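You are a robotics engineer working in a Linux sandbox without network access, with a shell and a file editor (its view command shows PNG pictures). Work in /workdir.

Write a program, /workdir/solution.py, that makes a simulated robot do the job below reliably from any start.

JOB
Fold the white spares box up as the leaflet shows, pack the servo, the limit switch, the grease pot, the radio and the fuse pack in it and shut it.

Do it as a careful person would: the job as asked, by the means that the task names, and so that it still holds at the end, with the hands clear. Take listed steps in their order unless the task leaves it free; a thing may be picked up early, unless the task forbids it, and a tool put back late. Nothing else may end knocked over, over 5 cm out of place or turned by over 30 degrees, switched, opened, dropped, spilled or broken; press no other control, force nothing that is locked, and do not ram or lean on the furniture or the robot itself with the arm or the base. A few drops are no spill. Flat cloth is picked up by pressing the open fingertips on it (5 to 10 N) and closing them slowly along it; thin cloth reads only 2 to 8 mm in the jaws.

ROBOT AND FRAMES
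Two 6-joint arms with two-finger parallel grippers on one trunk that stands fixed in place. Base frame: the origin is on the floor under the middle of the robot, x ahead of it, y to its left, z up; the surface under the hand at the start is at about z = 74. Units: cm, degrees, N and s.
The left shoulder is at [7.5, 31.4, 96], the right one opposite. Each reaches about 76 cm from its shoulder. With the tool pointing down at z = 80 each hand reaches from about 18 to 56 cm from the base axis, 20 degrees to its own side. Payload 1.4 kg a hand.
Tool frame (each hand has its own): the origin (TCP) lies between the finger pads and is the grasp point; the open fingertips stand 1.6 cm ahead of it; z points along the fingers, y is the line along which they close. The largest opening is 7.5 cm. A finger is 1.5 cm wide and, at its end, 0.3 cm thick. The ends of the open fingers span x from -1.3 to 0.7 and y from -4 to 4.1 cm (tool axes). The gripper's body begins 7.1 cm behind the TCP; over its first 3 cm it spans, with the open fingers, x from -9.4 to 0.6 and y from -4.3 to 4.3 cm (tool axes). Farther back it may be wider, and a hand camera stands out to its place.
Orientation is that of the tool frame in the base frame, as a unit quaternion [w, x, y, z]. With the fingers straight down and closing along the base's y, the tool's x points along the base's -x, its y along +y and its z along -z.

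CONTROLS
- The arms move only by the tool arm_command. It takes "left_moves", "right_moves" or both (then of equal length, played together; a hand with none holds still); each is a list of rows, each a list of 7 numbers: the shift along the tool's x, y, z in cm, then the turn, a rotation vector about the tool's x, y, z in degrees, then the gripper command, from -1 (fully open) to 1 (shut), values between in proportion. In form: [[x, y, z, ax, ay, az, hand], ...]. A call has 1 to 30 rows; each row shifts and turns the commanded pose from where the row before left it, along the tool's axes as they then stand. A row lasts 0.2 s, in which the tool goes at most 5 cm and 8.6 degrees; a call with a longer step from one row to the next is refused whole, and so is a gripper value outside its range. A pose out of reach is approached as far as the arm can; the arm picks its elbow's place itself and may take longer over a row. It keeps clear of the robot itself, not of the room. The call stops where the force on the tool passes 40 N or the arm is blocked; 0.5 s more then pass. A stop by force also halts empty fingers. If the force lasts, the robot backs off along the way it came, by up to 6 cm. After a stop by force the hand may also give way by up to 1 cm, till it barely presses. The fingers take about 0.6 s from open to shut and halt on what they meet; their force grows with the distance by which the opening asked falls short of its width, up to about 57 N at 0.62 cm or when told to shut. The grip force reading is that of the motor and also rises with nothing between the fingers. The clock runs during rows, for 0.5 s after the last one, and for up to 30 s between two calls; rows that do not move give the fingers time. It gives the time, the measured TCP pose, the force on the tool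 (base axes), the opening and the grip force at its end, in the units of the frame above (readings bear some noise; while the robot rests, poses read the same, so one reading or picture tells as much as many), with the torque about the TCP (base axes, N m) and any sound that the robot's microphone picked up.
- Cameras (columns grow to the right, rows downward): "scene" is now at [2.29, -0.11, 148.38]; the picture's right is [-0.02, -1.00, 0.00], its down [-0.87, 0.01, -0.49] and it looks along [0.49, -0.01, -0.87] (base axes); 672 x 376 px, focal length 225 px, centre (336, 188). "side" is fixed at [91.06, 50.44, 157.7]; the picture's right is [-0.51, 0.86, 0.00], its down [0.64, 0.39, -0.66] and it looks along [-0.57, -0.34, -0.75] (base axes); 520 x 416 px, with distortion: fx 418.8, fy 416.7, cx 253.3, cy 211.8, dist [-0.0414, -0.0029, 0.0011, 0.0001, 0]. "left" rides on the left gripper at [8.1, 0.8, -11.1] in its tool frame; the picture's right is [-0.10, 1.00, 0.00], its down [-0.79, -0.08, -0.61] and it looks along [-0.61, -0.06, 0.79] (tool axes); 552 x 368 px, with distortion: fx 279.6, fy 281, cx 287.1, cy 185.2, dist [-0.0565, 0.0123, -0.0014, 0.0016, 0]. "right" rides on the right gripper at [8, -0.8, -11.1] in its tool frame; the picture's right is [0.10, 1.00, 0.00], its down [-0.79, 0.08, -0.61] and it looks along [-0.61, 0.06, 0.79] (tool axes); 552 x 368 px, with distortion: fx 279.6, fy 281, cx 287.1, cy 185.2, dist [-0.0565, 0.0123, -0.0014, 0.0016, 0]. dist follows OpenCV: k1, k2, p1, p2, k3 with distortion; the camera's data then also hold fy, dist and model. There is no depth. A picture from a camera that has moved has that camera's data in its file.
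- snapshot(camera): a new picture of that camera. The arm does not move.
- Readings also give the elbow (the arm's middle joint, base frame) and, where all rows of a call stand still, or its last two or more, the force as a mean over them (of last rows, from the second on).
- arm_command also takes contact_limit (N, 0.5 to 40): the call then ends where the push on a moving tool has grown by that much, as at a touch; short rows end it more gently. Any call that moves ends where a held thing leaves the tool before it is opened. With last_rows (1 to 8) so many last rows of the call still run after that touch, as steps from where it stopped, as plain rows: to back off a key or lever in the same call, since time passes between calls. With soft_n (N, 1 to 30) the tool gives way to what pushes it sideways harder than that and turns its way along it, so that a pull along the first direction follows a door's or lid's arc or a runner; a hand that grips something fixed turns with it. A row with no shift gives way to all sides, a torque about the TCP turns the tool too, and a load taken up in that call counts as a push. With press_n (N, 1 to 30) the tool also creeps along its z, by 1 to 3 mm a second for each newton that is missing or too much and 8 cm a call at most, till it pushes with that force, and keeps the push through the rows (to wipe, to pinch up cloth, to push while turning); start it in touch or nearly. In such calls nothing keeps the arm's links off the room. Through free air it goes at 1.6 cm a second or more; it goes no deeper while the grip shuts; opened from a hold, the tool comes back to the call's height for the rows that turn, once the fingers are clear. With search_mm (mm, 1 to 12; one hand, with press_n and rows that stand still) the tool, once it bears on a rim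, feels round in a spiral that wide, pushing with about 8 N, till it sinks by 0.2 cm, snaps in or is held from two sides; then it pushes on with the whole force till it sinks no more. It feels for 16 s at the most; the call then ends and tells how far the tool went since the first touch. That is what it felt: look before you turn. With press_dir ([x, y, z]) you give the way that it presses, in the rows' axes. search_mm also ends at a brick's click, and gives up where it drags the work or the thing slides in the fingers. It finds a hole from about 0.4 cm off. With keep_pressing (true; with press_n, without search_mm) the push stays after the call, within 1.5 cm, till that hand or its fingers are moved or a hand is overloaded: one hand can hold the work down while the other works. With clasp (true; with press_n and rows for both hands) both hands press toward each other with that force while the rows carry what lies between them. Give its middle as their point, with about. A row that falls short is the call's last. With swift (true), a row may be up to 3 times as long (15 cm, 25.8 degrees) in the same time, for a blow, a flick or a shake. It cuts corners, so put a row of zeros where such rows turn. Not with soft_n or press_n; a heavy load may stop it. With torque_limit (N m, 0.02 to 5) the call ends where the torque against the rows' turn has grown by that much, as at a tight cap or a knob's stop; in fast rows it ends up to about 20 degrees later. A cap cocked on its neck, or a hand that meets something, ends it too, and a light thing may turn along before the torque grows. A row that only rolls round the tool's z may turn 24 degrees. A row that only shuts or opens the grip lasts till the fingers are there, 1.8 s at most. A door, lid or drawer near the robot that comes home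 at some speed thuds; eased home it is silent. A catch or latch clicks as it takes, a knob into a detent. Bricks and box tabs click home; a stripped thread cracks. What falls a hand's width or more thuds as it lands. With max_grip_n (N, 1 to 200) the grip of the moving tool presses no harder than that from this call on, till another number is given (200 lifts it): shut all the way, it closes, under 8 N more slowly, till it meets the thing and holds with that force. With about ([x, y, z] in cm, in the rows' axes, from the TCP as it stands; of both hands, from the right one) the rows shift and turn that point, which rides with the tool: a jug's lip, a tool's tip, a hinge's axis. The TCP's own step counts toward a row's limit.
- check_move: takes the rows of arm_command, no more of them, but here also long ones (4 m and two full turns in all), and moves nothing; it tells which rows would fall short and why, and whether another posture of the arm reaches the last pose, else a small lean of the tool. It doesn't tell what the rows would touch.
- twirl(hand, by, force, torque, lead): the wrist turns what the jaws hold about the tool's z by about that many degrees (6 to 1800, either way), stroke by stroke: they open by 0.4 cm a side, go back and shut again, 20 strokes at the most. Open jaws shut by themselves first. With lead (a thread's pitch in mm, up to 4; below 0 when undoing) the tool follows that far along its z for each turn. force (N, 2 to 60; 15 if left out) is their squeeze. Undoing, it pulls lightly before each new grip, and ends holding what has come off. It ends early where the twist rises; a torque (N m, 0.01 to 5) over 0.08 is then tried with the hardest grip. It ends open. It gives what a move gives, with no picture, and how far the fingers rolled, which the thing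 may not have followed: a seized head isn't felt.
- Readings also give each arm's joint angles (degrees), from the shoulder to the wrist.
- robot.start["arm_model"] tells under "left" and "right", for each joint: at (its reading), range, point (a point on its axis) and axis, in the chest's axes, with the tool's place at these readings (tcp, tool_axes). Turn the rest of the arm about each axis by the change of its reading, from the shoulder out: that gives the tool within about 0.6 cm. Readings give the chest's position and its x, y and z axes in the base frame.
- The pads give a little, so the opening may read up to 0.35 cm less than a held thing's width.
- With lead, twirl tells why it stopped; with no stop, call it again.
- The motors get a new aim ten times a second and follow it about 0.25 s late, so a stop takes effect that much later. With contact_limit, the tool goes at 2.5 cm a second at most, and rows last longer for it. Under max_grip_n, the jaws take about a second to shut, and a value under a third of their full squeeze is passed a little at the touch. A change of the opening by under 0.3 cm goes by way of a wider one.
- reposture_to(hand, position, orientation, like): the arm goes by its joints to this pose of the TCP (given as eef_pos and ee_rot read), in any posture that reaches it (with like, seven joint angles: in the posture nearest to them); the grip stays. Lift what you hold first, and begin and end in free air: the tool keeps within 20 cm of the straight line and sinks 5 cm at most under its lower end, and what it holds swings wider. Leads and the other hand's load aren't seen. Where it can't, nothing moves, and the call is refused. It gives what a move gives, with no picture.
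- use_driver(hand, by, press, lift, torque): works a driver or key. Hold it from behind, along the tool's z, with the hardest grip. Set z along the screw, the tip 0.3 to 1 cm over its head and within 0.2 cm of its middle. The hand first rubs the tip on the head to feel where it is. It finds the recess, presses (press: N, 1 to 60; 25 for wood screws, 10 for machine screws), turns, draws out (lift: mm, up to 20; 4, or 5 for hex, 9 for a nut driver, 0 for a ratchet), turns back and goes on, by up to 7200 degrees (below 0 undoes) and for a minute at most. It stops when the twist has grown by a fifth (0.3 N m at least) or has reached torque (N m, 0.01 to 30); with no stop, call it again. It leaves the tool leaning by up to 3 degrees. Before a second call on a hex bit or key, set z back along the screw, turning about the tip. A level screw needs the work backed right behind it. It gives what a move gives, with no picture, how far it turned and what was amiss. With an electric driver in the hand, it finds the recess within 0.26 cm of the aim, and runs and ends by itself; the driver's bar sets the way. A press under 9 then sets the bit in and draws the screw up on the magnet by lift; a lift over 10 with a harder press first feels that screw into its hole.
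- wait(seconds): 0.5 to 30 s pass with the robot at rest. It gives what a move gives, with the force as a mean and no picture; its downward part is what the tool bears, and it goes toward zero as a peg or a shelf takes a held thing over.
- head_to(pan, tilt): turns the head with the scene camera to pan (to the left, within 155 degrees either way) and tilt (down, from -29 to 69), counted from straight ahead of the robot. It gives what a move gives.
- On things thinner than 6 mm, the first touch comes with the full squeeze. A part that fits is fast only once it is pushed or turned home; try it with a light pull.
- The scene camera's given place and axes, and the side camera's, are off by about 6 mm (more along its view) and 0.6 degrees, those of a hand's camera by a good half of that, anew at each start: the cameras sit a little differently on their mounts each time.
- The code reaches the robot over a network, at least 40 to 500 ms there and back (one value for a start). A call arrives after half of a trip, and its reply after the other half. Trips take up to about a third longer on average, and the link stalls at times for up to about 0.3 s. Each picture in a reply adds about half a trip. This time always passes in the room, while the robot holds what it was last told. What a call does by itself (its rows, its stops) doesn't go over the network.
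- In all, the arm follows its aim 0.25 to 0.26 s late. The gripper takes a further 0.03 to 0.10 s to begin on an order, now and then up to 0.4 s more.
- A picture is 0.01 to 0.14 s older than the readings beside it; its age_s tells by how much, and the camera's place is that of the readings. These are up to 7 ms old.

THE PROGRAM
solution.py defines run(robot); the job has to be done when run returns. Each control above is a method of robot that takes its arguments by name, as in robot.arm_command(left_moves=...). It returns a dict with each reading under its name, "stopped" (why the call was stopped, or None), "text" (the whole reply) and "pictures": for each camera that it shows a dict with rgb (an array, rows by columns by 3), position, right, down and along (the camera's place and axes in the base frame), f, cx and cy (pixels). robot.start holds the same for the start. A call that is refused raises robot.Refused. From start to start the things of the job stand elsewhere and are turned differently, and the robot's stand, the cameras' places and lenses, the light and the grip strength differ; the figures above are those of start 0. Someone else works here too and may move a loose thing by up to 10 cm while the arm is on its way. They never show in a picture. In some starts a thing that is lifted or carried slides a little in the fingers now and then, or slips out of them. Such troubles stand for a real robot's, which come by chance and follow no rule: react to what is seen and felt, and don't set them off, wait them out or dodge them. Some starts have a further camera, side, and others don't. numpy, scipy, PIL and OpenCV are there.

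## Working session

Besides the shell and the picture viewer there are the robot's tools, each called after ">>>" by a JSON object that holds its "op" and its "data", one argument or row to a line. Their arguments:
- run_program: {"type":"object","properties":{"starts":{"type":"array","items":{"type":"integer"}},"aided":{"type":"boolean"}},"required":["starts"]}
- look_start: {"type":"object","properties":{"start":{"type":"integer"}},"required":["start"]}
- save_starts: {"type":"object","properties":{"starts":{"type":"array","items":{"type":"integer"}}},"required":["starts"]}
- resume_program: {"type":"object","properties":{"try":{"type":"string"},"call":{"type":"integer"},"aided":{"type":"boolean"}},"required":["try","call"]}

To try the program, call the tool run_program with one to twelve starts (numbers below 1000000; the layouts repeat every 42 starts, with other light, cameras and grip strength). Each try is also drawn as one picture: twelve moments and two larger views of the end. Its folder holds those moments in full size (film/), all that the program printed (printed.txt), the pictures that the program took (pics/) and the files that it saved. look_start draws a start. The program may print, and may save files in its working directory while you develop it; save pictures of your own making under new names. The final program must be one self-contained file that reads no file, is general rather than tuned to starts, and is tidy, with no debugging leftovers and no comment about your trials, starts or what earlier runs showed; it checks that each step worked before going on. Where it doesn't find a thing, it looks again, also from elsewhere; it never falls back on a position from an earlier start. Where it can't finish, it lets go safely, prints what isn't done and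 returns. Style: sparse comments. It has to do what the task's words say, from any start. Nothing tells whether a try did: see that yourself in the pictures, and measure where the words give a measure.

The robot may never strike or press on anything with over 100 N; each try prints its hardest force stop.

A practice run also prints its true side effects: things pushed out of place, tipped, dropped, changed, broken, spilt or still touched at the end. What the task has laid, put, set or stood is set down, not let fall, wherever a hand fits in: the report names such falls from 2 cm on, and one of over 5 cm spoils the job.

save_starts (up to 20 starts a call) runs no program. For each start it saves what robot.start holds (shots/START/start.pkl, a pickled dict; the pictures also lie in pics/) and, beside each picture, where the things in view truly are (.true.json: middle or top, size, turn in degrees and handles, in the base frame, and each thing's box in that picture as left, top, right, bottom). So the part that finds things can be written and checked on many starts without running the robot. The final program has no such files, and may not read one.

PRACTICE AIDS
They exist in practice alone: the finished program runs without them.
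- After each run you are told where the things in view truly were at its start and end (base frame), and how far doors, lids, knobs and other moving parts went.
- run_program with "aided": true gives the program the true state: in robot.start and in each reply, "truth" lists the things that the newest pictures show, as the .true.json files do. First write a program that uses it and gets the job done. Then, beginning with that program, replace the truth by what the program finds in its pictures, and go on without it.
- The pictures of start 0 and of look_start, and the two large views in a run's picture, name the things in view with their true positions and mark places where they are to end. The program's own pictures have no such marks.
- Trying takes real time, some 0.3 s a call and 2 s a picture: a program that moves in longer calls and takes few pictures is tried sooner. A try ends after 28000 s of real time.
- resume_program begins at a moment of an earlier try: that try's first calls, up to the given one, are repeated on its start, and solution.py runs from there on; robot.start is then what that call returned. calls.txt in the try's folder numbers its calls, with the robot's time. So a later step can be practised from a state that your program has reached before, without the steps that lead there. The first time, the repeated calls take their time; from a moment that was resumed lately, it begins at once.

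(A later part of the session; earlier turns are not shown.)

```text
truly, at the start (base frame, cm): white spares box middle [44.1, 0.1, 74.1], turned 29.0 degrees; servo middle [44.3, -27.5, 75.0], turned 101.0 degrees; white spares box inside top [44.0, 0.2, 74.3], turned 29.0 degrees; limit switch middle [37.2, -26.2, 74.9], turned 54.0 degrees; grease pot middle [59.6, -24.2, 75.2], turned 173.0 degrees; radio middle [43.4, 40.6, 75.0], turned -144.0 degrees; fuse pack middle [54.1, 27.8, 75.1], turned 177.0 degrees; white spares box back wall middle [38.4, 10.2, 74.1], turned to -0.0 degrees (shut 90.0, open 0.0); white spares box left back ear middle [28.7, 4.7, 74.1], turned to 0.0 degrees (shut 90.0, open 0.0); white spares box left side middle [34.4, -5.4, 74.1], turned to 0.0 degrees (shut 90.0, open 0.0); white spares box left lid wing middle [23.9, 15.2, 74.1], turned to 0.0 degrees (shut 90.0, open 0.0); white spares box lid middle [32.9, 19.9, 74.1], turned to -0.0 degrees (shut 90.0, open 0.0); white spares box left front ear middle [40.2, -15.6, 74.1], turned to -0.0 degrees (shut 90.0, open 0.0); white spares box right back ear middle [48.1, 15.6, 74.1], turned to 0.0 degrees (shut 90.0, open 0.0); white spares box right lid wing middle [41.6, 25.1, 74.1], turned to 0.0 degrees (shut 90.0, open 0.0); white spares box front wall middle [49.8, -10.0, 74.1], turned to -0.0 degrees (shut 90.0, open 0.0)
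truly, at the end (base frame, cm): white spares box middle [37.0, -8.6, 74.1], turned -12.0 degrees; servo middle [31.7, -12.0, 75.3], turned -11.0 degrees; white spares box inside top [37.1, -8.4, 74.3], turned -12.0 degrees; limit switch middle [40.5, -14.5, 75.2], turned 167.0 degrees; grease pot middle [37.1, -9.0, 75.5], turned 23.0 degrees; fuse pack middle [42.5, -4.8, 75.4], turned 168.0 degrees; line sensor middle [39.0, -46.5, 75.8], turned -90.0 degrees; battery cell middle [38.5, -52.5, 75.7], turned -90.0 degrees; battery cell middle [38.5, -58.0, 75.7], turned -90.0 degrees; gear motor middle [38.0, -64.5, 75.9], turned -90.0 degrees; parts board middle [43.5, -56.5, 75.0], turned -90.0 degrees; long spacer middle [50.0, -46.4, 76.3], turned -90.0 degrees; long spacer middle [50.0, -50.6, 76.3], turned -90.0 degrees; long spacer middle [50.0, -54.8, 76.3], turned -90.0 degrees; long spacer middle [50.0, -59.0, 76.3], turned -90.0 degrees; rover wheel middle [49.0, -65.5, 77.6], turned -172.0 degrees
truly, parts that move: white spares box back wall turns from 90 (shut) to 0 (open) degrees: -0 at the start, -4.6 to 90.5 on the way, 87.4 at the end; white spares box left back ear turns from 90 (shut) to 0 (open) degrees: 0 at the start, -0.2 to 157.2 on the way, 89.6 at the end; white spares box left side turns from 90 (shut) to 0 (open) degrees: 0 at the start, 0 to 129 on the way, 89 at the end; white spares box left lid wing turns from 90 (shut) to 0 (open) degrees: 0 at the start, 0 to 154.7 on the way, 89.5 at the end; white spares box lid turns from 90 (shut) to 0 (open) degrees: -0 at the start, -1.7 to 92.6 on the way, 92.6 at the end; white spares box left front ear turns from 90 (shut) to 0 (open) degrees: -0 at the start, -0 to 142.2 on the way,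 89.6 at the end; white spares box right back ear turns from 90 (shut) to 0 (open) degrees: 0 at the start, -0.5 to 155.8 on the way, 89.5 at the end; white spares box right lid wing turns from 90 (shut) to 0 (open) degrees: 0 at the start, 0 to 154.2 on the way, 90.7 at the end
The box is folded, packed and shut.

start 1024: the program ran to its end; ended at 2261 s after 1266 calls; force stops 6, the hardest at 48 N; side effects: none; picture: runs/081_start1024/film.png
truly, at the start (base frame, cm): white spares box middle [46.1, -13.5, 74.1], turned -5.0 degrees; servo middle [36.1, -38.1, 75.0], turned 20.0 degrees; white spares box inside top [46.1, -13.3, 74.3], turned -5.0 degrees; limit switch middle [51.1, -39.9, 74.9], turned -147.0 degrees; grease pot middle [61.5, -36.3, 75.2], turned 148.0 degrees; radio middle [45.9, 33.0, 75.0], turned 154.0 degrees; fuse pack middle [31.4, 23.8, 75.1], turned -124.0 degrees; white spares box left back ear middle [36.0, -1.0, 74.1], turned to 0.0 degrees (shut 90.0, open 0.0); white spares box left lid wing middle [38.0, 10.3, 74.1], turned to 0.0 degrees (shut 90.0, open 0.0); white spares box left front ear middle [34.1, -24.3, 74.1], turned to -0.0 degrees (shut 90.0, open 0.0); white spares box left side middle [35.0, -12.5, 74.1], turned to 0.0 degrees (shut 90.0, open 0.0); white spares box wall top middle [44.9, -27.8, 74.1], turned to -0.0 degrees (shut 90.0, open 0.0); white spares box inner wall middle [44.7, -30.6, 74.1], turned to 0.0 degrees (shut 90.0, open 0.0); white spares box front wall middle [45.1, -25.1, 74.1], turned to -0.0 degrees (shut 90.0, open 0.0); white spares box back wall middle [47.1, -1.9, 74.1], turned to -0.0 degrees (shut 90.0, open 0.0); white spares box lid middle [48.0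, 9.2, 74.1], turned to 0.0 degrees (shut 90.0, open 0.0)
truly, at the end (base frame, cm): white spares box middle [38.2, -16.7, 74.1], turned 12.0 degrees; servo middle [34.5, -22.0, 75.3], turned 100.0 degrees; white spares box inside top [38.2, -16.6, 74.3], turned 12.0 degrees; limit switch middle [43.6, -19.8, 75.2], turned 11.0 degrees; grease pot middle [38.6, -16.8, 75.5], turned 38.0 degrees; radio middle [34.8, -12.1, 75.3], turned 12.0 degrees; fuse pack middle [42.1, -11.5, 75.4], turned 102.0 degrees; line sensor middle [39.0, -51.5, 75.8], turned -90.0 degrees; battery cell middle [38.5, -57.5, 75.7], turned -90.0 degrees; white spares box left front ear middle [34.4, -26.6, 76.6], turned to 89.6 degrees (shut 90.0, open 0.0); battery cell middle [38.5, -63.0, 75.7], turned -90.0 degrees; white spares box wall top middle [40.0, -25.4, 79.1], turned to 88.7 degrees (shut 90.0, open 0.0); long spacer middle [50.0, -51.4, 76.3], turned -90.0 degrees; white spares box front wall middle [40.1, -25.7, 76.6], turned to 89.4 degrees (shut 90.0, open 0.0); parts board middle [43.5, -61.5, 75.0], turned -90.0 degrees; long spacer middle [50.0, -55.6, 76.3], turned -90.0 degrees
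truly, parts that move: white spares box left back ear turns from 90 (shut) to 0 (open) degrees: 0 at the start, 0 to 156.8 on the way, 89.7 at the end; white spares box left lid wing turns from 90 (shut) to 0 (open) degrees: 0 at the start, 0 to 155.6 on the way, 89.1 at the end; white spares box left front ear turns from 90 (shut) to 0 (open) degrees: -0 at the start, -0 to 141.6 on the way, 89.6 at the end; white spares box left side turns from 90 (shut) to 0 (open) degrees: 0 at the start, 0 to 125.8 on the way, 89.2 at the end; white spares box wall top turns from 90 (shut) to 0 (open) degrees: -0 at the start, -2.5 to 90.5 on the way, 88.7 at the end; white spares box inner wall turns from 90 (shut) to 0 (open) degrees: 0 at the start, -0.1 to 124.6 on the way, 90.5 at the end; white spares box front wall turns from 90 (shut) to 0 (open) degrees: -0 at the start, -0.7 to 93.6 on the way, 89.4 at the end; white spares box back wall turns from 90 (shut) to 0 (open) degrees: -0 at the start, -3.3 to 90.5 on the way, 87.7 at the end
The box is folded, packed and shut.

start 1025: the program ran to its end; ended at 1838 s after 892 calls; force stops 0; side effects: none; picture: runs/081_start1025/film.png
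truly, at the start (base frame, cm): white spares box middle [36.1, 8.0, 74.1], turned 25.0 degrees; servo middle [31.0, -20.4, 75.0], turned 120.0 degrees; white spares box inside top [36.0, 8.1, 74.3], turned 25.0 degrees; limit switch middle [38.2, -22.4, 74.9], turned -174.0 degrees; grease pot middle [56.6, -21.3, 75.2], turned -45.0 degrees; radio middle [32.2, 47.9, 75.0], turned 92.0 degrees; fuse pack middle [53.7, 34.4, 75.1], turned -25.0 degrees; white spares box back wall middle [31.1, 18.5, 74.1], turned to -0.0 degrees (shut 90.0, open 0.0); white spares box lid middle [26.4, 28.5, 74.1], turned to -0.0 degrees (shut 90.0, open 0.0); white spares box right back ear middle [41.2, 23.2, 74.1], turned to 0.0 degrees (shut 90.0, open 0.0); white spares box right lid wing middle [35.4, 33.1, 74.1], turned to 0.0 degrees (shut 90.0, open 0.0); white spares box left front ear middle [31.1, -7.4, 74.1], turned to -0.0 degrees (shut 90.0, open 0.0); white spares box left side middle [26.1, 3.2, 74.1], turned to 0.0 degrees (shut 90.0, open 0.0); white spares box left back ear middle [21.1, 13.6, 74.1], turned to 0.0 degrees (shut 90.0, open 0.0); white spares box left lid wing middle [17.1, 24.4, 74.1], turned to 0.0 degrees (shut 90.0, open 0.0); white spares box right side middle [46.1, 12.7, 74.1], turned to 0.0 degrees (shut 90.0, open 0.0)
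truly, at the end (base frame, cm): white spares box middle [36.4, -6.0, 74.1], turned -9.0 degrees; servo middle [31.5, -9.6, 75.3], turned -99.0 degrees; white spares box inside top [36.4, -5.8, 74.3], turned -9.0 degrees; limit switch middle [40.2, -10.8, 75.2], turned -10.0 degrees; grease pot middle [36.8, -7.0, 75.5], turned -37.0 degrees; radio middle [35.3, -0.6, 75.3], turned -7.0 degrees; fuse pack middle [41.9, -2.5, 75.4], turned -99.0 degrees; battery cell middle [33.5, -48.0, 75.7], turned -90.0 degrees; gear motor middle [33.0, -54.5, 75.9], turned -90.0 degrees; battery cell middle [33.5, -42.5, 75.7], turned -90.0 degrees; line sensor middle [34.0, -36.5, 75.8], turned -90.0 degrees; parts board middle [38.5, -46.5, 75.0], turned -90.0 degrees; rover wheel middle [44.0, -55.5, 77.6], turned -172.0 degrees; long spacer middle [45.0, -49.0, 76.3], turned -90.0 degrees; long spacer middle [45.0, -44.8, 76.3], turned -90.0 degrees; long spacer middle [45.0, -40.6, 76.3], turned -90.0 degrees
truly, parts that move: white spares box back wall turns from 90 (shut) to 0 (open) degrees: -0 at the start, -4.4 to 90.5 on the way, 90.2 at the end; white spares box lid turns from 90 (shut) to 0 (open) degrees: -0 at the start, -1.3 to 89.8 on the way, 89.8 at the end; white spares box right back ear turns from 90 (shut) to 0 (open) degrees: 0 at the start, 0 to 157.2 on the way, 89.7 at the end; white spares box right lid wing turns from 90 (shut) to 0 (open) degrees: 0 at the start, 0 to 157.5 on the way, 93 at the end; white spares box left front ear turns from 90 (shut) to 0 (open) degrees: -0 at the start, -0.6 to 140.9 on the way, 89.6 at the end; white spares box left side turns from 90 (shut) to 0 (open) degrees: 0 at the start, 0 to 132.9 on the way, 89.3 at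 the end; white spares box left back ear turns from 90 (shut) to 0 (open) degrees: 0 at the start, -0.1 to 157.2 on the way, 89.7 at the end; white spares box left lid wing turns from 90 (shut) to 0 (open) degrees: 0 at the start, 0 to 157.7 on the way, 92.7 at the end
The box is folded, packed and shut.

start 1026: the program ran to its end; ended at 1866 s after 991 calls; force stops 0; side effects: none; picture: runs/081_start1026/film.png
truly, at the start (base frame, cm): white spares box middle [49.5, 0.2, 74.1], turned 2.0 degrees; servo middle [35.8, -25.0, 75.0], turned -164.0 degrees; white spares box inside top [49.5, 0.4, 74.3], turned 2.0 degrees; limit switch middle [44.8, -31.5, 74.9], turned -92.0 degrees; grease pot middle [54.5, -25.1, 75.2], turned 96.0 degrees; radio middle [32.5, 45.4, 75.0], turned -170.0 degrees; fuse pack middle [49.3, 42.9, 75.1], turned -156.0 degrees; white spares box left front ear middle [39.0, -12.0, 74.1], turned to -0.0 degrees (shut 90.0, open 0.0); white spares box left side middle [38.4, -0.3, 74.1], turned to 0.0 degrees (shut 90.0, open 0.0); white spares box front wall middle [50.1, -11.4, 74.1], turned to -0.0 degrees (shut 90.0, open 0.0); white spares box wall top middle [50.2, -14.2, 74.1], turned to -0.0 degrees (shut 90.0, open 0.0); white spares box inner wall middle [50.3, -16.9, 74.1], turned to 0.0 degrees (shut 90.0, open 0.0); white spares box lid flap middle [48.1, 33.6, 74.1], turned to 0.0 degrees (shut 90.0, open 0.0); white spares box left back ear middle [38.0, 11.3, 74.1], turned to 0.0 degrees (shut 90.0, open 0.0); white spares box left lid wing middle [38.4, 22.8, 74.1], turned to 0.0 degrees (shut 90.0, open 0.0); line sensor middle [39.0, -41.5, 75.8], turned -90.0 degrees
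truly, at the end (base frame, cm): white spares box middle [38.4, -6.6, 74.1], turned -9.0 degrees; servo middle [33.3, -9.9, 75.3], turned -96.0 degrees; white spares box inside top [38.5, -6.5, 74.3], turned -9.0 degrees; limit switch middle [42.1, -11.8, 75.2], turned -9.0 degrees; grease pot middle [38.0, -7.3, 75.5], turned -2.0 degrees; radio middle [35.8, -1.5, 75.3], turned 171.0 degrees; fuse pack middle [43.9, -3.0, 75.4], turned 81.0 degrees; battery cell middle [38.5, -47.5, 75.7], turned -90.0 degrees; battery cell middle [38.5, -53.0, 75.7], turned -90.0 degrees; line sensor middle [39.0, -41.5, 75.8], turned -90.0 degrees; gear motor middle [38.0, -59.5, 75.9], turned -90.0 degrees; parts board middle [43.5, -51.5, 75.0], turned -90.0 degrees; long spacer middle [50.0, -49.8, 76.3], turned -90.0 degrees; long spacer middle [50.0, -45.6, 76.3], turned -90.0 degrees; long spacer middle [50.0, -54.0, 76.3], turned -90.0 degrees; long spacer middle [50.0, -41.4, 76.3], turned -90.0 degrees
truly, parts that move: white spares box left front ear turns from 90 (shut) to 0 (open) degrees: -0 at the start, -0.3 to 140.9 on the way, 89.6 at the end; white spares box left side turns from 90 (shut) to 0 (open) degrees: 0 at the start, 0 to 134.3 on the way, 89.1 at the end; white spares box front wall turns from 90 (shut) to 0 (open) degrees: -0 at the start, -13.7 to 94.3 on the way, 89.4 at the end; white spares box wall top turns from 90 (shut) to 0 (open) degrees: -0 at the start, -5.8 to 90.6 on the way, 88.2 at the end; white spares box inner wall turns from 90 (shut) to 0 (open) degrees: 0 at the start, 0 to 125.3 on the way, 91 at the end; white spares box lid flap turns from 90 (shut) to 0 (open) degrees: 0 at the start, 0 to 121.8 on the way, 87.3 at the end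; white spares box left back ear turns from 90 (shut) to 0 (open) degrees: 0 at the start, -0.3 to 157.4 on the way, 89.5 at the end; white spares box left lid wing turns from 90 (shut) to 0 (open) degrees: 0 at the start, 0 to 156.5 on the way, 88.3 at the end
The box is folded, packed and shut.

start 1029: the program ran to its end; ended at 2021 s after 1082 calls; force stops 0; side effects: none; picture: runs/081_start1029/film.png
truly, at the start (base frame, cm): white spares box middle [40.6, 2.6, 74.1], turned 9.0 degrees; servo middle [31.4, -22.6, 75.0], turned -154.0 degrees; white spares box inside top [40.6, 2.7, 74.3], turned 9.0 degrees; limit switch middle [28.6, -15.0, 74.9], turned 109.0 degrees; grease pot middle [45.3, -22.3, 75.2], turned 174.0 degrees; radio middle [34.5, 52.6, 75.0], turned 78.0 degrees; fuse pack middle [47.5, 52.5, 75.1], turned -102.0 degrees; white spares box left side middle [29.7, 0.8, 74.1], turned to 0.0 degrees (shut 90.0, open 0.0); white spares box left front ear middle [31.5, -10.8, 74.1], turned to -0.0 degrees (shut 90.0, open 0.0); white spares box front wall middle [42.5, -8.9, 74.1], turned to -0.0 degrees (shut 90.0, open 0.0); white spares box left back ear middle [27.9, 12.2, 74.1], turned to 0.0 degrees (shut 90.0, open 0.0); white spares box wall top middle [42.9, -11.7, 74.1], turned to -0.0 degrees (shut 90.0, open 0.0); white spares box inner wall middle [43.3, -14.4, 74.1], turned to 0.0 degrees (shut 90.0, open 0.0); white spares box back wall middle [38.8, 14.0, 74.1], turned to -0.0 degrees (shut 90.0, open 0.0); white spares box lid flap middle [35.4, 35.5, 74.1], turned to 0.0 degrees (shut 90.0, open 0.0); white spares box right side middle [51.6, 4.3, 74.1], turned to 0.0 degrees (shut 90.0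, open 0.0)
truly, at the end (base frame, cm): white spares box middle [36.9, -4.4, 74.1], turned -6.0 degrees; servo middle [32.1, -8.4, 75.3], turned 170.0 degrees; white spares box inside top [36.9, -4.3, 74.3], turned -6.0 degrees; limit switch middle [42.0, -0.1, 75.2], turned 174.0 degrees; grease pot middle [37.8, -2.5, 75.5], turned -75.0 degrees; radio middle [32.5, -1.4, 75.3], turned -95.0 degrees; fuse pack middle [41.1, -9.1, 75.4], turned 84.0 degrees; battery cell middle [33.5, -48.0, 75.7], turned -90.0 degrees; gear motor middle [33.0, -54.5, 75.9], turned -90.0 degrees; battery cell middle [33.5, -42.5, 75.7], turned -90.0 degrees; line sensor middle [34.0, -36.5, 75.8], turned -90.0 degrees; parts board middle [38.5, -46.5, 75.0], turned -90.0 degrees; rover wheel middle [44.0, -55.5, 77.6], turned -172.0 degrees; long spacer middle [45.0, -49.0, 76.3], turned -90.0 degrees; long spacer middle [45.0, -44.8, 76.3], turned -90.0 degrees; long spacer middle [45.0, -40.6, 76.3], turned -90.0 degrees
truly, parts that move: white spares box left side turns from 90 (shut) to 0 (open) degrees: 0 at the start, 0 to 128.7 on the way, 89.2 at the end; white spares box left front ear turns from 90 (shut) to 0 (open) degrees: -0 at the start, -0 to 141.3 on the way, 89.6 at the end; white spares box front wall turns from 90 (shut) to 0 (open) degrees: -0 at the start, -0.3 to 92.4 on the way, 89.4 at the end; white spares box left back ear turns from 90 (shut) to 0 (open) degrees: 0 at the start, -0.3 to 156.6 on the way, 89.4 at the end; white spares box wall top turns from 90 (shut) to 0 (open) degrees: -0 at the start, -1.4 to 90.4 on the way, 87.3 at the end; white spares box inner wall turns from 90 (shut) to 0 (open) degrees: 0 at the start, -0.1 to 128.2 on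 the way, 91.9 at the end; white spares box back wall turns from 90 (shut) to 0 (open) degrees: -0 at the start, -6.2 to 90.5 on the way, 87.3 at the end; white spares box lid flap turns from 90 (shut) to 0 (open) degrees: 0 at the start, 0 to 124.9 on the way, 88.1 at the end
The box is folded, packed and shut.

start 1034: the program ran to its end; ended at 1813 s after 941 calls; force stops 0; side effects: none; picture: runs/081_start1034/film.png
truly, at the start (base frame, cm): white spares box middle [43.1, -4.0, 74.1], turned -7.0 degrees; servo middle [27.8, -26.0, 75.0], turned 27.0 degrees; white spares box inside top [43.2, -3.9, 74.3], turned -7.0 degrees; limit switch middle [62.4, -24.2, 74.9], turned -116.0 degrees; grease pot middle [41.5, -28.6, 75.2], turned -25.0 degrees; radio middle [26.3, 29.0, 75.0], turned 112.0 degrees; fuse pack middle [58.0, 42.3, 75.1], turned 165.0 degrees; white spares box left lid wing middle [35.9, 20.1, 74.1], turned to 0.0 degrees (shut 90.0, open 0.0); white spares box left front ear middle [30.7, -14.3, 74.1], turned to -0.0 degrees (shut 90.0, open 0.0); white spares box inner wall middle [41.0, -21.1, 74.1], turned to 0.0 degrees (shut 90.0, open 0.0); white spares box wall top middle [41.4, -18.4, 74.1], turned to -0.0 degrees (shut 90.0, open 0.0); white spares box front wall middle [41.7, -15.6, 74.1], turned to -0.0 degrees (shut 90.0, open 0.0); white spares box left back ear middle [33.6, 8.8, 74.1], turned to 0.0 degrees (shut 90.0, open 0.0); white spares box lid middle [45.9, 18.5, 74.1], turned to 0.0 degrees (shut 90.0, open 0.0); white spares box back wall middle [44.6, 7.5, 74.1], turned to -0.0 degrees (shut 90.0, open 0.0); white spares box lid flap middle [47.3, 29.1, 74.1], turned to 0.0 degrees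 (shut 90.0, open 0.0)
truly, at the end (base frame, cm): white spares box middle [35.5, -4.5, 74.1], turned -16.0 degrees; servo middle [38.3, -9.7, 75.3], turned 72.0 degrees; white spares box inside top [35.6, -4.3, 74.3], turned -16.0 degrees; limit switch middle [30.1, -7.1, 75.2], turned -18.0 degrees; grease pot middle [35.4, -4.7, 75.5], turned -97.0 degrees; radio middle [31.2, -0.9, 75.3], turned -106.0 degrees; fuse pack middle [41.5, -1.6, 75.4], turned 75.0 degrees; battery cell middle [33.5, -47.5, 75.7], turned -90.0 degrees; battery cell middle [33.5, -53.0, 75.7], turned -90.0 degrees; line sensor middle [34.0, -41.5, 75.8], turned -90.0 degrees; gear motor middle [33.0, -59.5, 75.9], turned -90.0 degrees; parts board middle [38.5, -51.5, 75.0], turned -90.0 degrees; long spacer middle [45.0, -49.8, 76.3], turned -90.0 degrees; long spacer middle [45.0, -45.6, 76.3], turned -90.0 degrees; long spacer middle [45.0, -54.0, 76.3], turned -90.0 degrees; long spacer middle [45.0, -41.4, 76.3], turned -90.0 degrees
truly, parts that move: white spares box left lid wing turns from 90 (shut) to 0 (open) degrees: 0 at the start, 0 to 155.6 on the way, 91.7 at the end; white spares box left front ear turns from 90 (shut) to 0 (open) degrees: -0 at the start, -0.8 to 140.3 on the way, 89.6 at the end; white spares box inner wall turns from 90 (shut) to 0 (open) degrees: 0 at the start, 0 to 138.7 on the way, 91.7 at the end; white spares box wall top turns from 90 (shut) to 0 (open) degrees: -0 at the start, -1.7 to 89.8 on the way, 87.4 at the end; white spares box front wall turns from 90 (shut) to 0 (open) degrees: -0 at the start, -0.2 to 93 on the way, 89.4 at the end; white spares box left back ear turns from 90 (shut) to 0 (open) degrees: 0 at the start, 0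 to 157.7 on the way, 90 at the end; white spares box lid turns from 90 (shut) to 0 (open) degrees: 0 at the start, -1.5 to 93.2 on the way, 93.2 at the end; white spares box back wall turns from 90 (shut) to 0 (open) degrees: -0 at the start, -10.6 to 90.5 on the way, 87.9 at the end
The box is folded, packed and shut.

start 1037: the program ran to its end; ended at 1988 s after 1110 calls; force stops 1, the hardest at 40 N; side effects: none; picture: runs/081_start1037/film.png
truly, at the start (base frame, cm): white spares box middle [40.9, 9.0, 74.1], turned 15.0 degrees; servo middle [27.8, -20.3, 75.0], turned -95.0 degrees; white spares box inside top [40.8, 9.1, 74.3], turned 15.0 degrees; limit switch middle [26.6, -12.5, 74.9], turned 29.0 degrees; grease pot middle [61.1, -19.6, 75.2], turned 35.0 degrees; radio middle [31.4, 50.5, 75.0], turned -21.0 degrees; fuse pack middle [46.0, 46.0, 75.1], turned 45.0 degrees; battery cell middle [33.5, -42.5, 75.7], turned -90.0 degrees; line sensor middle [34.0, -36.5, 75.8], turned -90.0 degrees; battery cell middle [33.5, -48.0, 75.7], turned -90.0 degrees; parts board middle [38.5, -46.5, 75.0], turned -90.0 degrees; gear motor middle [33.0, -54.5, 75.9], turned -90.0 degrees; white spares box lid middle [35.1, 30.9, 74.1], turned to 0.0 degrees (shut 90.0, open 0.0); white spares box left lid wing middle [25.2, 28.7, 74.1], turned to 0.0 degrees (shut 90.0, open 0.0); white spares box back wall middle [37.9, 20.2, 74.1], turned to -0.0 degrees (shut 90.0, open 0.0); white spares box left back ear middle [27.2, 17.3, 74.1], turned to 0.0 degrees (shut 90.0, open 0.0)
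truly, at the end (base frame, cm): white spares box middle [40.2, 0.3, 74.1], turned -6.0 degrees; servo middle [35.1, -3.3, 75.3], turned -96.0 degrees; white spares box inside top [40.2, 0.5, 74.3], turned -6.0 degrees; limit switch middle [44.0, -5.2, 75.2], turned 173.0 degrees; grease pot middle [40.9, -0.2, 75.5], turned 29.0 degrees; radio middle [38.5, 5.8, 75.3], turned -6.0 degrees; fuse pack middle [45.6, 4.2, 75.4], turned -96.0 degrees; battery cell middle [33.5, -48.0, 75.7], turned -90.0 degrees; gear motor middle [33.0, -54.5, 75.9], turned -90.0 degrees; battery cell middle [33.5, -42.5, 75.7], turned -90.0 degrees; line sensor middle [34.0, -36.5, 75.8], turned -90.0 degrees; parts board middle [38.5, -46.5, 75.0], turned -90.0 degrees; rover wheel middle [44.0, -55.5, 77.6], turned -172.0 degrees; long spacer middle [45.0, -49.0, 76.3], turned -90.0 degrees; long spacer middle [45.0, -44.8, 76.3], turned -90.0 degrees; long spacer middle [45.0, -40.6, 76.3], turned -90.0 degrees
truly, parts that move: white spares box lid turns from 90 (shut) to 0 (open) degrees: 0 at the start, -1.5 to 92.9 on the way, 92.9 at the end; white spares box left lid wing turns from 90 (shut) to 0 (open) degrees: 0 at the start, 0 to 151.6 on the way, 89.4 at the end; white spares box back wall turns from 90 (shut) to 0 (open) degrees: -0 at the start, -5.7 to 90.5 on the way, 87.5 at the end; white spares box left back ear turns from 90 (shut) to 0 (open) degrees: 0 at the start, 0 to 156.8 on the way, 89.8 at the end; white spares box lid flap turns from 90 (shut) to 0 (open) degrees: 0 at the start, 0 to 123.8 on the way, 86.8 at the end; white spares box left side turns from 90 (shut) to 0 (open) degrees: 0 at the start, 0 to 131 on the way, 88.8 at the end; white spares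 box right side turns from 90 (shut) to 0 (open) degrees: 0 at the start, 0 to 135.4 on the way, 88.8 at the end; white spares box right back ear turns from 90 (shut) to 0 (open) degrees: 0 at the start, -2.1 to 155.7 on the way, 89.5 at the end
The box is folded, packed and shut.

start 1038: the program ran to its end; ended at 1486 s after 681 calls; force stops 1, the hardest at 40 N; side effects: none; picture: runs/081_start1038/film.png
truly, at the start (base frame, cm): white spares box middle [33.3, 9.5, 74.1], turned 13.0 degrees; servo middle [31.9, -19.7, 75.0], turned 158.0 degrees; white spares box inside top [33.3, 9.7, 74.3], turned 13.0 degrees; limit switch middle [51.8, -20.8, 74.9], turned 26.0 degrees; grease pot middle [53.2, -7.2, 75.2], turned 119.0 degrees; radio middle [35.9, 48.1, 75.0], turned 132.0 degrees; fuse pack middle [52.1, 43.6, 75.1], turned -73.0 degrees; long spacer middle [40.0, -44.8, 76.3], turned -90.0 degrees; long spacer middle [40.0, -49.0, 76.3], turned -90.0 degrees; long spacer middle [40.0, -40.6, 76.3], turned -90.0 degrees; rover wheel middle [39.0, -55.5, 77.6], turned -172.0 degrees; parts board middle [33.5, -46.5, 75.0], turned -90.0 degrees; long spacer middle [40.0, -36.4, 76.3], turned -90.0 degrees; battery cell middle [28.5, -48.0, 75.7], turned -90.0 degrees; battery cell middle [28.5, -42.5, 75.7], turned -90.0 degrees; line sensor middle [29.0, -36.5, 75.8], turned -90.0 degrees
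truly, at the end (base frame, cm): white spares box middle [33.5, 3.9, 74.1], turned -5.0 degrees; servo middle [31.9, -19.7, 75.0], turned 158.0 degrees; white spares box inside top [33.5, 4.1, 74.3], turned -5.0 degrees; limit switch middle [51.8, -20.8, 74.9], turned 26.0 degrees; grease pot middle [53.2, -7.2, 75.2], turned 119.0 degrees; radio middle [35.9, 48.1, 75.0], turned 132.0 degrees; fuse pack middle [52.1, 43.6, 75.1], turned -73.0 degrees; battery cell middle [28.5, -48.0, 75.7], turned -90.0 degrees; gear motor middle [28.0, -54.5, 75.9], turned -90.0 degrees; battery cell middle [28.5, -42.5, 75.7], turned -90.0 degrees; parts board middle [33.5, -46.5, 75.0], turned -90.0 degrees; rover wheel middle [39.0, -55.5, 77.6], turned -172.0 degrees; line sensor middle [29.0, -36.5, 75.8], turned -90.0 degrees; long spacer middle [40.0, -49.0, 76.3], turned -90.0 degrees; long spacer middle [40.0, -44.8, 76.3], turned -90.0 degrees; long spacer middle [40.0, -40.6, 76.3], turned -90.0 degrees
truly, parts that move: white spares box lid flap turns from 90 (shut) to 0 (open) degrees: 0 at the start, 0 to 0.5 on the way, 0.5 at the end; white spares box right back ear turns from 90 (shut) to 0 (open) degrees: 0 at the start, -1.4 to 156.7 on the way, 90.3 at the end; white spares box back wall turns from 90 (shut) to 0 (open) degrees: -0 at the start, -2.1 to 5.7 on the way, -0 at the end; white spares box right lid wing turns from 90 (shut) to 0 (open) degrees: 0 at the start, 0 to 159.1 on the way, 94.3 at the end; white spares box lid turns from 90 (shut) to 0 (open) degrees: 0 at the start, -0.2 to 1.6 on the way, 0 at the end; white spares box right side turns from 90 (shut) to 0 (open) degrees: 0 at the start, 0 to 133 on the way, 89.1 at the end; white spares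 box left back ear turns from 90 (shut) to 0 (open) degrees: 0 at the start, -1.1 to 157.4 on the way, 90.8 at the end; white spares box left lid wing turns from 90 (shut) to 0 (open) degrees: 0 at the start, 0 to 7.4 on the way, 0.3 at the end
Stopped, as a hand did not get where it was sent. Not done: fold up the wings and the flap; pack the parts; raise the back wall; shut the lid

start 1041: the program ran to its end; ended at 1683 s after 909 calls; force stops 1, the hardest at 40 N; side effects: none; picture: runs/081_start1041/film.png
truly, at the start (base frame, cm): white spares box middle [50.3, 18.9, 74.1], turned -179.0 degrees; servo middle [44.4, -21.8, 75.0], turned 23.0 degrees; white spares box inside top [50.3, 18.7, 74.3], turned -179.0 degrees; limit switch middle [53.3, -21.8, 74.9], turned 143.0 degrees; grease pot middle [63.9, -18.3, 75.2], turned -21.0 degrees; radio middle [59.9, 51.3, 75.0], turned -21.0 degrees; fuse pack middle [68.7, 41.5, 75.1], turned -70.0 degrees; battery cell middle [43.5, -48.0, 75.7], turned -90.0 degrees; battery cell middle [43.5, -42.5, 75.7], turned -90.0 degrees; gear motor middle [43.0, -54.5, 75.9], turned -90.0 degrees; line sensor middle [44.0, -36.5, 75.8], turned -90.0 degrees; parts board middle [48.5, -46.5, 75.0], turned -90.0 degrees; rover wheel middle [54.0, -55.5, 77.6], turned -172.0 degrees; long spacer middle [55.0, -44.8, 76.3], turned -90.0 degrees; long spacer middle [55.0, -49.0, 76.3], turned -90.0 degrees; long spacer middle [55.0, -40.6, 76.3], turned -90.0 degrees
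truly, at the end (base frame, cm): white spares box middle [43.4, 13.7, 74.1], turned 170.0 degrees; servo middle [38.1, 9.8, 75.3], turned 81.0 degrees; white spares box inside top [43.4, 13.5, 74.3], turned 170.0 degrees; limit switch middle [46.9, 7.8, 75.2], turned 172.0 degrees; grease pot middle [44.0, 13.2, 75.5], turned 15.0 degrees; radio middle [42.3, 19.0, 75.3], turned -9.0 degrees; fuse pack middle [48.8, 16.9, 75.4], turned 80.0 degrees; battery cell middle [43.5, -48.0, 75.7], turned -90.0 degrees; gear motor middle [43.0, -54.5, 75.9], turned -90.0 degrees; battery cell middle [43.5, -42.5, 75.7], turned -90.0 degrees; line sensor middle [44.0, -36.5, 75.8], turned -90.0 degrees; parts board middle [48.5, -46.5, 75.0], turned -90.0 degrees; white spares box right front ear middle [39.3, 23.4, 76.6], turned to 89.6 degrees (shut 90.0, open 0.0); rover wheel middle [54.0, -55.5, 77.6], turned -172.0 degrees; long spacer middle [55.0, -49.0, 76.3], turned -90.0 degrees; white spares box wall top middle [45.0, 22.4, 79.1], turned to 87.1 degrees (shut 90.0, open 0.0)
truly, parts that move: white spares box right front ear turns from 90 (shut) to 0 (open) degrees: -0 at the start, -0 to 141.4 on the way, 89.6 at the end; white spares box inner wall turns from 90 (shut) to 0 (open) degrees: 0 at the start, -0.1 to 136.4 on the way, 92 at the end; white spares box right side turns from 90 (shut) to 0 (open) degrees: 0 at the start, 0 to 131.2 on the way, 89.1 at the end; white spares box back wall turns from 90 (shut) to 0 (open) degrees: -0 at the start, -11.2 to 90.6 on the way, 87.5 at the end; white spares box right back ear turns from 90 (shut) to 0 (open) degrees: 0 at the start, 0 to 157 on the way, 89.6 at the end; white spares box left side turns from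 90 (shut) to 0 (open) degrees: 0 at the start, 0 to 131.6 on the way, 89.1 at the end; white spares box front wall turns from 90 (shut) to 0 (open) degrees: -0 at the start, -0.2 to 90.7 on the way, 89.4 at the end; white spares box left back ear turns from 90 (shut) to 0 (open) degrees: 0 at the start, 0 to 157.6 on the way, 89.6 at the end
The box is folded, packed and shut.
```

View /workdir/runs/081_start1018/film.png

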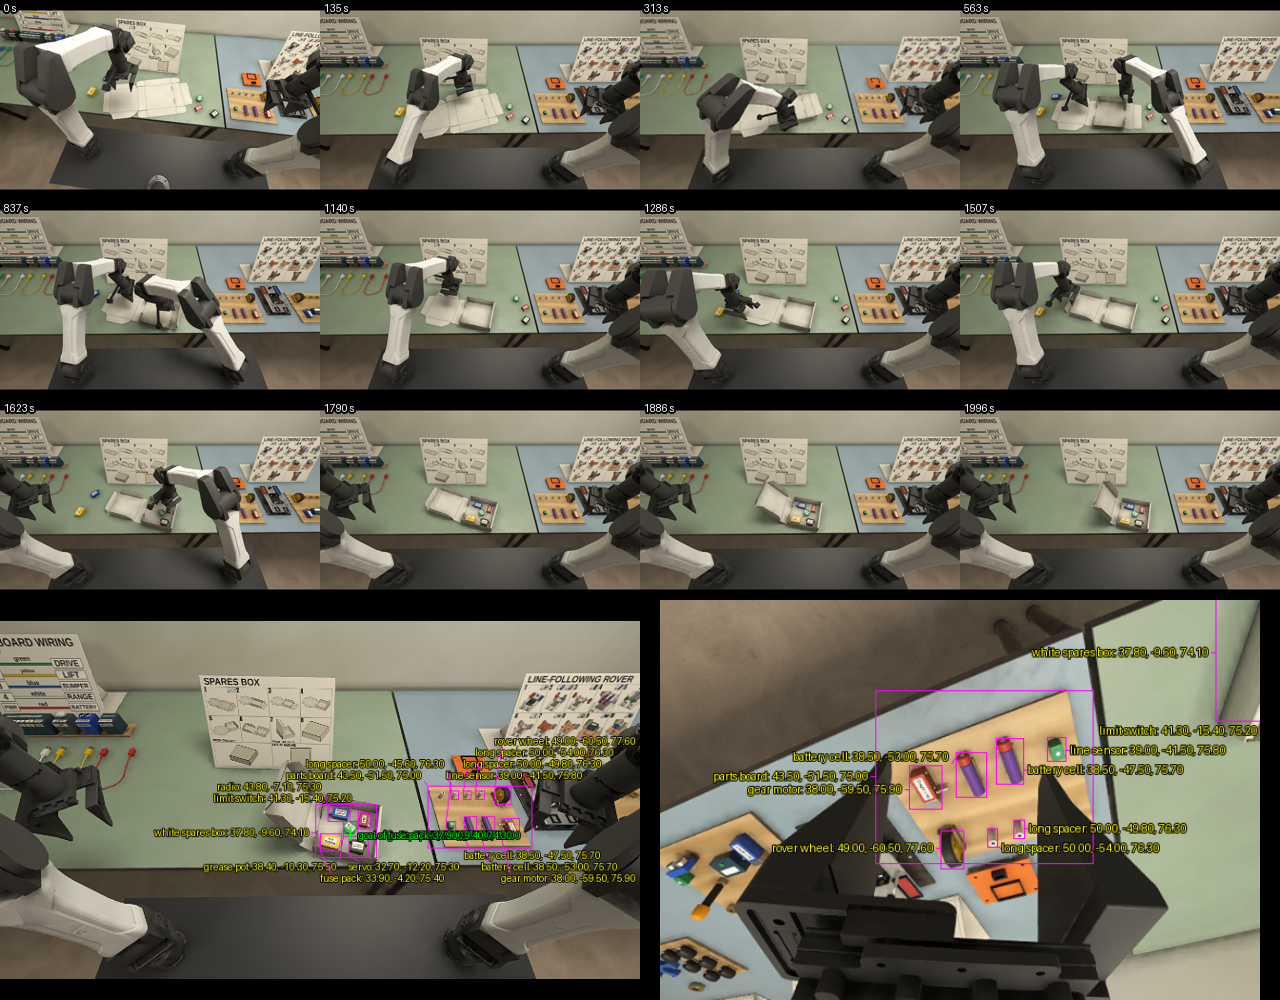

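```bash
cd /workdir && cp solution.py old/solution_081.py && cat src/lid.py && tail -60 runs/081_start1018/calls.txt | tr '\n' ';' && ls runs/081_start1018/pics | grep png | tail -14
```

```text
def lid_pose(back, lid):
    return panel_poses({'back': back, 'lid': lid})[NAMES.index('lid')]


def behind(poses, width, v):
    """Whether a hand stays on the lid's side of v, which leaves the other hand room at the front wall."""
    return spread(np.array(poses), hand_points(width))[..., 1].min() > v


def hoisting_ways(arm, angles):
    """The hand takes a wing, leaning back, and turns with the lid and the back wall as it raises them."""
    ways, start = [], lid_pose(angles['back'], angles['lid'])
    for (c, s), v, side, lean, most in itertools.product(SIDES.items(), (21, 24, 27), (1, -1), (0, 15, 28, 38), (48, 56)):
        tilt = about_crease(hinge_frame('wing' + c), angles['wing' + c] - 90)
        grip = tilt @ hand_pose(np.eye(4), (s * 8.2, v, 2.3), side, 0, lean * side)
        poses = [start @ grip] + [lid_pose(a, 0) @ grip for a in np.linspace(0, most, 5)[1:]] + [shift(0, 0, 3) @ start @ grip]
        if behind(poses, 3.0, 2):
            ways.append(Way((56 - most) / 3, poses, 3.0, ['wing' + c], only=arm, fixed=[0, -1], most=most, grip=grip))
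    return ways


def fingertip_path(angles, slopes, leans, reaches):
    """The lid's poses at these slopes, and the (x, z) from the back crease of a fingertip that pushes it."""
    backs = np.interp(slopes, (slopes[0], max(98, slopes[0] + 25)), (angles['back'], 90))
    lids = np.array([lid_pose(b, a - b) for a, b in zip(slopes, backs)])
    along = np.radians(np.maximum(slopes, 90 - leans))
    out, off = np.c_[np.cos(along), np.sin(along)], np.c_[np.sin(along), -np.cos(along)]
    ends = spread(lids, vec(0, 31.35, 0)[None])[:, 0, 1:] - (9.15, 0)
    return lids, ends - reaches[:, None] * out + np.interp(slopes + leans, (90, 120, 190), (0.6, 0.3, 0.15))[:, None] * off


def pushing_way(cost, arm, poses, widths, slopes, lids):
    """A way along these poses, begun from behind the lid, if no more than a fingertip touches the lid."""
    for T, width, lid, slope in zip(poses, widths, lids, slopes):
        cloud, finger = hand_cloud(round(width, 1))
        Q = apply(inv(lid) @ T, cloud)
        if slope < 120 and (np.maximum(-Q[:, 2], np.abs(Q[:, 1] - 22.7) - 8.7) < np.where(finger, -0.7, 1)).any():
            return []
    run_up = max(apply(lids[0], (0, 31.35, 0))[1] - apply(poses[0], TIP)[1], 1) + 2.5
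    entry = shift(0, run_up, 0) @ poses[0]
    return [Way(cost, [shift(0, 0, 6) @ entry, entry, *poses], 0.0, NAMES, only=arm, fixed=[0, 1], slopes=slopes, widths=widths,
                run_up=run_up)]


def raising_ways(arm, angles):
    """Shut jaws go under the lid's end and follow it up, till the back wall stands."""
    start = angles['back'] + angles['lid'] - 2
    slopes = np.linspace(start, 104, int((104 - start) / 6) + 2)
    ways = []
    for lean in (40, 27, 15):
        lids, tips = fingertip_path(angles, slopes, np.full(len(slopes), lean), np.interp(slopes, (start + 10, 120), (2.2, 6)))
        for twist, side, u in itertools.product((-90, -45, 0, 45), (1, -1), (-3, 0, 3)):
            poses = [pose(rot((-lean, 0, 0)), (u, x + 9.15, z)) @ hand_pose(np.eye(4), (0, 0, 0), side, twist=twist) for x, z in tips]
            ways += pushing_way(abs(u) / 3 + (40 - lean) / 20, arm, poses, 0 * slopes, slopes, lids) if behind(poses, 0.0, 2) else []
    return ways


def following_tips(angles, lean):
    """One fingertip follows the lid over and slides toward its hinge; the other one opens out to stand behind the back wall."""
    start = angles['back'] + angles['lid'] - 2
    slopes = np.r_[np.linspace(start, 158, int((158 - start) / 6) + 2), 164, 170, 178]
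    leans = np.interp(slopes, (80, 125), (lean, 33))
    lids, tips = fingertip_path(angles, slopes, leans, np.interp(slopes, (50, 90, 118, 158), (2.2, 4.5, 12, 11.3)))
    others = tips + np.interp(slopes, (90, 118), (0.01, 6.9))[:, None] * np.c_[cos(leans), -sin(leans)]
    others[slopes >= 158] = 0.3, 3.7
    return slopes, lids, tips, others


def backing_tips(angles, lean):
    """Where the lid's crease is slack, shut jaws push the back wall itself upright, then open out over its top."""
    backs = np.linspace(min(angles['back'], 80) - 3, 90, int((90 - angles['back']) / 8) + 3)
    shut = 4.9 * np.c_[cos(backs), sin(backs)] + np.c_[np.interp(backs, (20, 60, 90), (-0.15, 0, 0.3)), 0 * backs - 0.9]
    shut = np.r_[shut, [(0.3, 4.9), (-0.3, 5.55)]]
    slopes = np.r_[np.minimum(backs + angles['lid'], 140), 141, 142, 143, 146, 151]
    lids = [lid_pose(b, slope - b) for b, slope in zip(np.r_[backs, [90] * 5], slopes)]
    tips = np.r_[shut, [(-0.8, 5.9), (-1.4, 6.15), (-3.3, 6.9)]]
    leans = np.linspace(lean, 38, len(shut))
    others = np.r_[shut + 0.01 * np.c_[cos(leans), -sin(leans)], [(0.55, 5.05), (0.5, 4), (0.3, 3.7)]]
    ending = (values[-4:] for values in following_tips({'back': 40, 'lid': 0}, lean))
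    return [np.concatenate(parts) for parts in zip((slopes, lids, tips, others), ending)]


def closing_ways(arm, angles):
    H, ways = hinge_frame('back'), []
    for path, leans in ((backing_tips, (40, 48, 56)), (following_tips, (40, 27, 15)))[int(angles['lid'] < 30):]:
        for lean in leans:
            slopes, lids, tips, others = path(angles, lean)
            for y, side, pitch in itertools.product((-3, 0, 3), (1, -1), (-12, 0, 12, 24)):
                poses, widths = zip(*[jaw_pose(H, a, b, y, side, pitch) for a, b in zip(tips, others)])
                ways += pushing_way(abs(y) / 2 + abs(pitch) / 12 + abs(40 - lean) / 20, arm, poses, widths, slopes, lids)
        if ways:
            break
    return ways


def guiding_ways(arm, angles):
    """Shut jaws stand against the outside of the front wall, then bend the flap in over it, then bear on the lid."""
    H = hinge_frame('front')
    flaps = [panel_poses({'back': 90, 'lid': slope - 90, 'flap': flap})[NAMES.index('flap')]
             for slope, flap in ((158, min(angles['flap'], 85)), (159, 112), (170, 110))]
    face = [apply(inv(H) @ T, (0, 33.65, -0.25))[[0, 2]] for T in flaps]
    tips = [(2.4, 8), (2.4, 3.8), (0.4, 3.8), (3.2, face[0][1] + 0.6), *face, (0.6, 7), (0, 10), (-2.6, 9), (-2.6, 5.2)]
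    ways = []
    for y, side, pitch, lean in itertools.product((-2, 0, 2), (1, -1), (-12, 0, 12, 24), (42, 34)):
        poses = [hand_pose(H, (x, y, z), side, -lean, pitch) for x, z in tips]
        ways.append(Way(abs(y) / 2 + abs(pitch) / 12 + (42 - lean) / 6, poses, 0.0, NAMES, only=arm))
    return ways


class Closer(Packer):
    def slope(self):
        return self.angles['back'] + self.angles['lid']

    def hoist(self, way):
        """Raises the lid by a wing, so that it comes to rest off the table."""
        arm = way.arm
        self.approach(arm, self.B @ way.poses[0], 3, 3.0)
        self.jaws(arm, 0, rest=4, max_grip_n=200)
        arc = [self.B @ lid_pose(a, 0) @ way.grip for a in np.linspace(0, way.most, 9)]
        self.go(arm, *arc[1:], speed=6)
        self.take(self.robot.wait(seconds=6))
        self.go(arm, *arc[:2:-1], speed=6)
        self.jaws(arm, 2.5, rest=2)
        self.go(arm, arm.goal @ shift(0, 0, -4))
        self.angles['back'] = 20

    def push(self, way, last):
        """Goes behind the lid and pushes it to this slope. Tells whether it gave way."""
        arm, poses = way.arm, self.B @ way.poses
        self.travel({arm: poses[0]}, self.height(), way.widths[0])
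        self.go(arm, poses[1], speed=8)
        self.settle(arm, 0.2)
        goals = [(T, width) for T, width, slope in zip(poses[2:], way.widths, way.slopes) if slope <= last]
        for k in range(0, len(goals), 2):
            if self.go(arm, *goals[k:k + 2], speed=5) or apart(arm.now, arm.goal)[0] > 2.2:
                return False
        return True

    def back_off(self, way, slope):
        """Lets the lid come back to about this slope, and takes the hand away behind it."""
        arm, poses = way.arm, self.B @ way.poses[2:]
        reached = np.argmin([apart(T, arm.goal)[0] for T in poses])
        first = min(np.searchsorted(way.slopes, slope), reached)
        self.go(arm, *list(zip(poses, way.widths))[first:reached + 1][::-1], speed=7)
        self.go(arm, self.B @ shift(0, way.run_up + 1.5, 0) @ inv(self.B) @ arm.goal)

    def raise_back(self, way):
        self.push(way, 104)
        self.take(self.robot.wait(seconds=8))
        self.back_off(way, 36)
        self.angles['back'] = 60

    def bear_on_lid(self, guide):
        self.go(guide.arm, self.B @ guide.poses[10], speed=3)
        self.press(guide.arm, (2.5, 2.5))
        self.take(self.robot.wait(seconds=10))

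    def press_home(self, guide):
        """Presses down a lid whose flap is in, but not all the way."""
        self.hover(guide.arm, shift(0, 0, 2) @ self.B @ guide.poses[9], 0.0)
        self.bear_on_lid(guide)
        self.lift_off(guide.arm, 6)

    def tuck_flap(self, push, guide):
        """Brings the lid over and its flap in behind the front wall, and presses it home."""
        back, front, poses = push.arm, guide.arm, self.B @ guide.poses
        self.hover(front, poses[0], 0.0)
        self.go(front, poses[1], speed=6)
        self.settle(front, 0.2)
        self.go(front, poses[2], speed=3)
        self.settle(front)
        if not self.push(push, 158):
            self.back_off(push, 80)
            self.go(front, poses[1], poses[0], speed=8)
            return
        self.settle(back, 0.2)
        self.go(front, poses[1], poses[0], poses[3], speed=8)
        self.settle(front, 0.2)
        self.go(front, poses[4], poses[5], speed=3)
        for arm in (front, back, front):
            self.settle(arm, 0.2)
        down = list(zip(self.B @ push.poses[-3:], push.widths[-3:]))
        self.play({back: self.track(back, down[:2], 3), front: self.track(front, [poses[6]], 2.5)})
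        self.go(back, down[2], speed=3)
        for _ in range(3):
            if (back.now - back.goal)[2, 3] > 0.5 and back.force[2] > 9:
                self.take(self.robot.wait(seconds=4))
        self.go(front, *poses[7:10], speed=7)
        self.bear_on_lid(guide)
        self.go(back, self.B @ shift(0, 2.5, 6) @ inv(self.B) @ back.goal)
        self.lift_off(front, 6)
        self.go(front, self.B @ shift(0, -7, 2) @ inv(self.B) @ front.goal)
849 1839.4 s arm_command;850 1840.5 s arm_command;851 1842.8 s arm_command;852 1844.8 s arm_command;853 1846.9 s arm_command;854 1849.0 s arm_command;855 1850.8 s arm_command;856 1852.6 s arm_command;857 1854.4 s arm_command;858 1856.2 s arm_command;859 1857.9 s arm_command;860 1866.8 s wait;861 1872.2 s arm_command;862 1873.8 s arm_command;863 1878.2 s arm_command;864 1880.3 s arm_command;865 1885.3 s arm_command;866 1885.7 s snapshot;867 1892.7 s arm_command;868 1894.4 s arm_command;869 1896.1 s arm_command;870 1897.2 s arm_command;871 1901.1 s arm_command;872 1902.8 s arm_command;873 1903.9 s arm_command;874 1906.3 s arm_command;875 1908.2 s arm_command;876 1909.9 s arm_command;877 1911.6 s arm_command;878 1913.5 s arm_command;879 1915.8 s arm_command;880 1918.1 s arm_command;881 1919.4 s arm_command;882 1920.6 s arm_command;883 1922.0 s arm_command;884 1923.1 s arm_command;885 1924.2 s arm_command;886 1925.3 s arm_command;887 1927.7 s arm_command;888 1928.8 s arm_command;889 1931.7 s arm_command;890 1932.9 s arm_command;891 1933.9 s arm_command;892 1935.2 s arm_command;893 1936.2 s arm_command;894 1938.6 s arm_command;895 1940.6 s arm_command;896 1945.6 s wait;897 1950.5 s wait;898 1955.4 s wait;899 1957.7 s arm_command;900 1960.0 s arm_command;901 1961.9 s arm_command;902 1972.8 s wait;903 1974.5 s arm_command;904 1976.7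 s arm_command;905 1978.4 s arm_command;906 1984.0 s arm_command;907 1994.9 s wait;908 1995.3 s snapshot;823_left.png
824_scene.png
825_left.png
827_left.png
833_left.png
834_scene.png
843_left.png
844_scene.png
845_left.png
870_scene.png
879_right.png
880_scene.png
909_scene.png
952_scene.png
```

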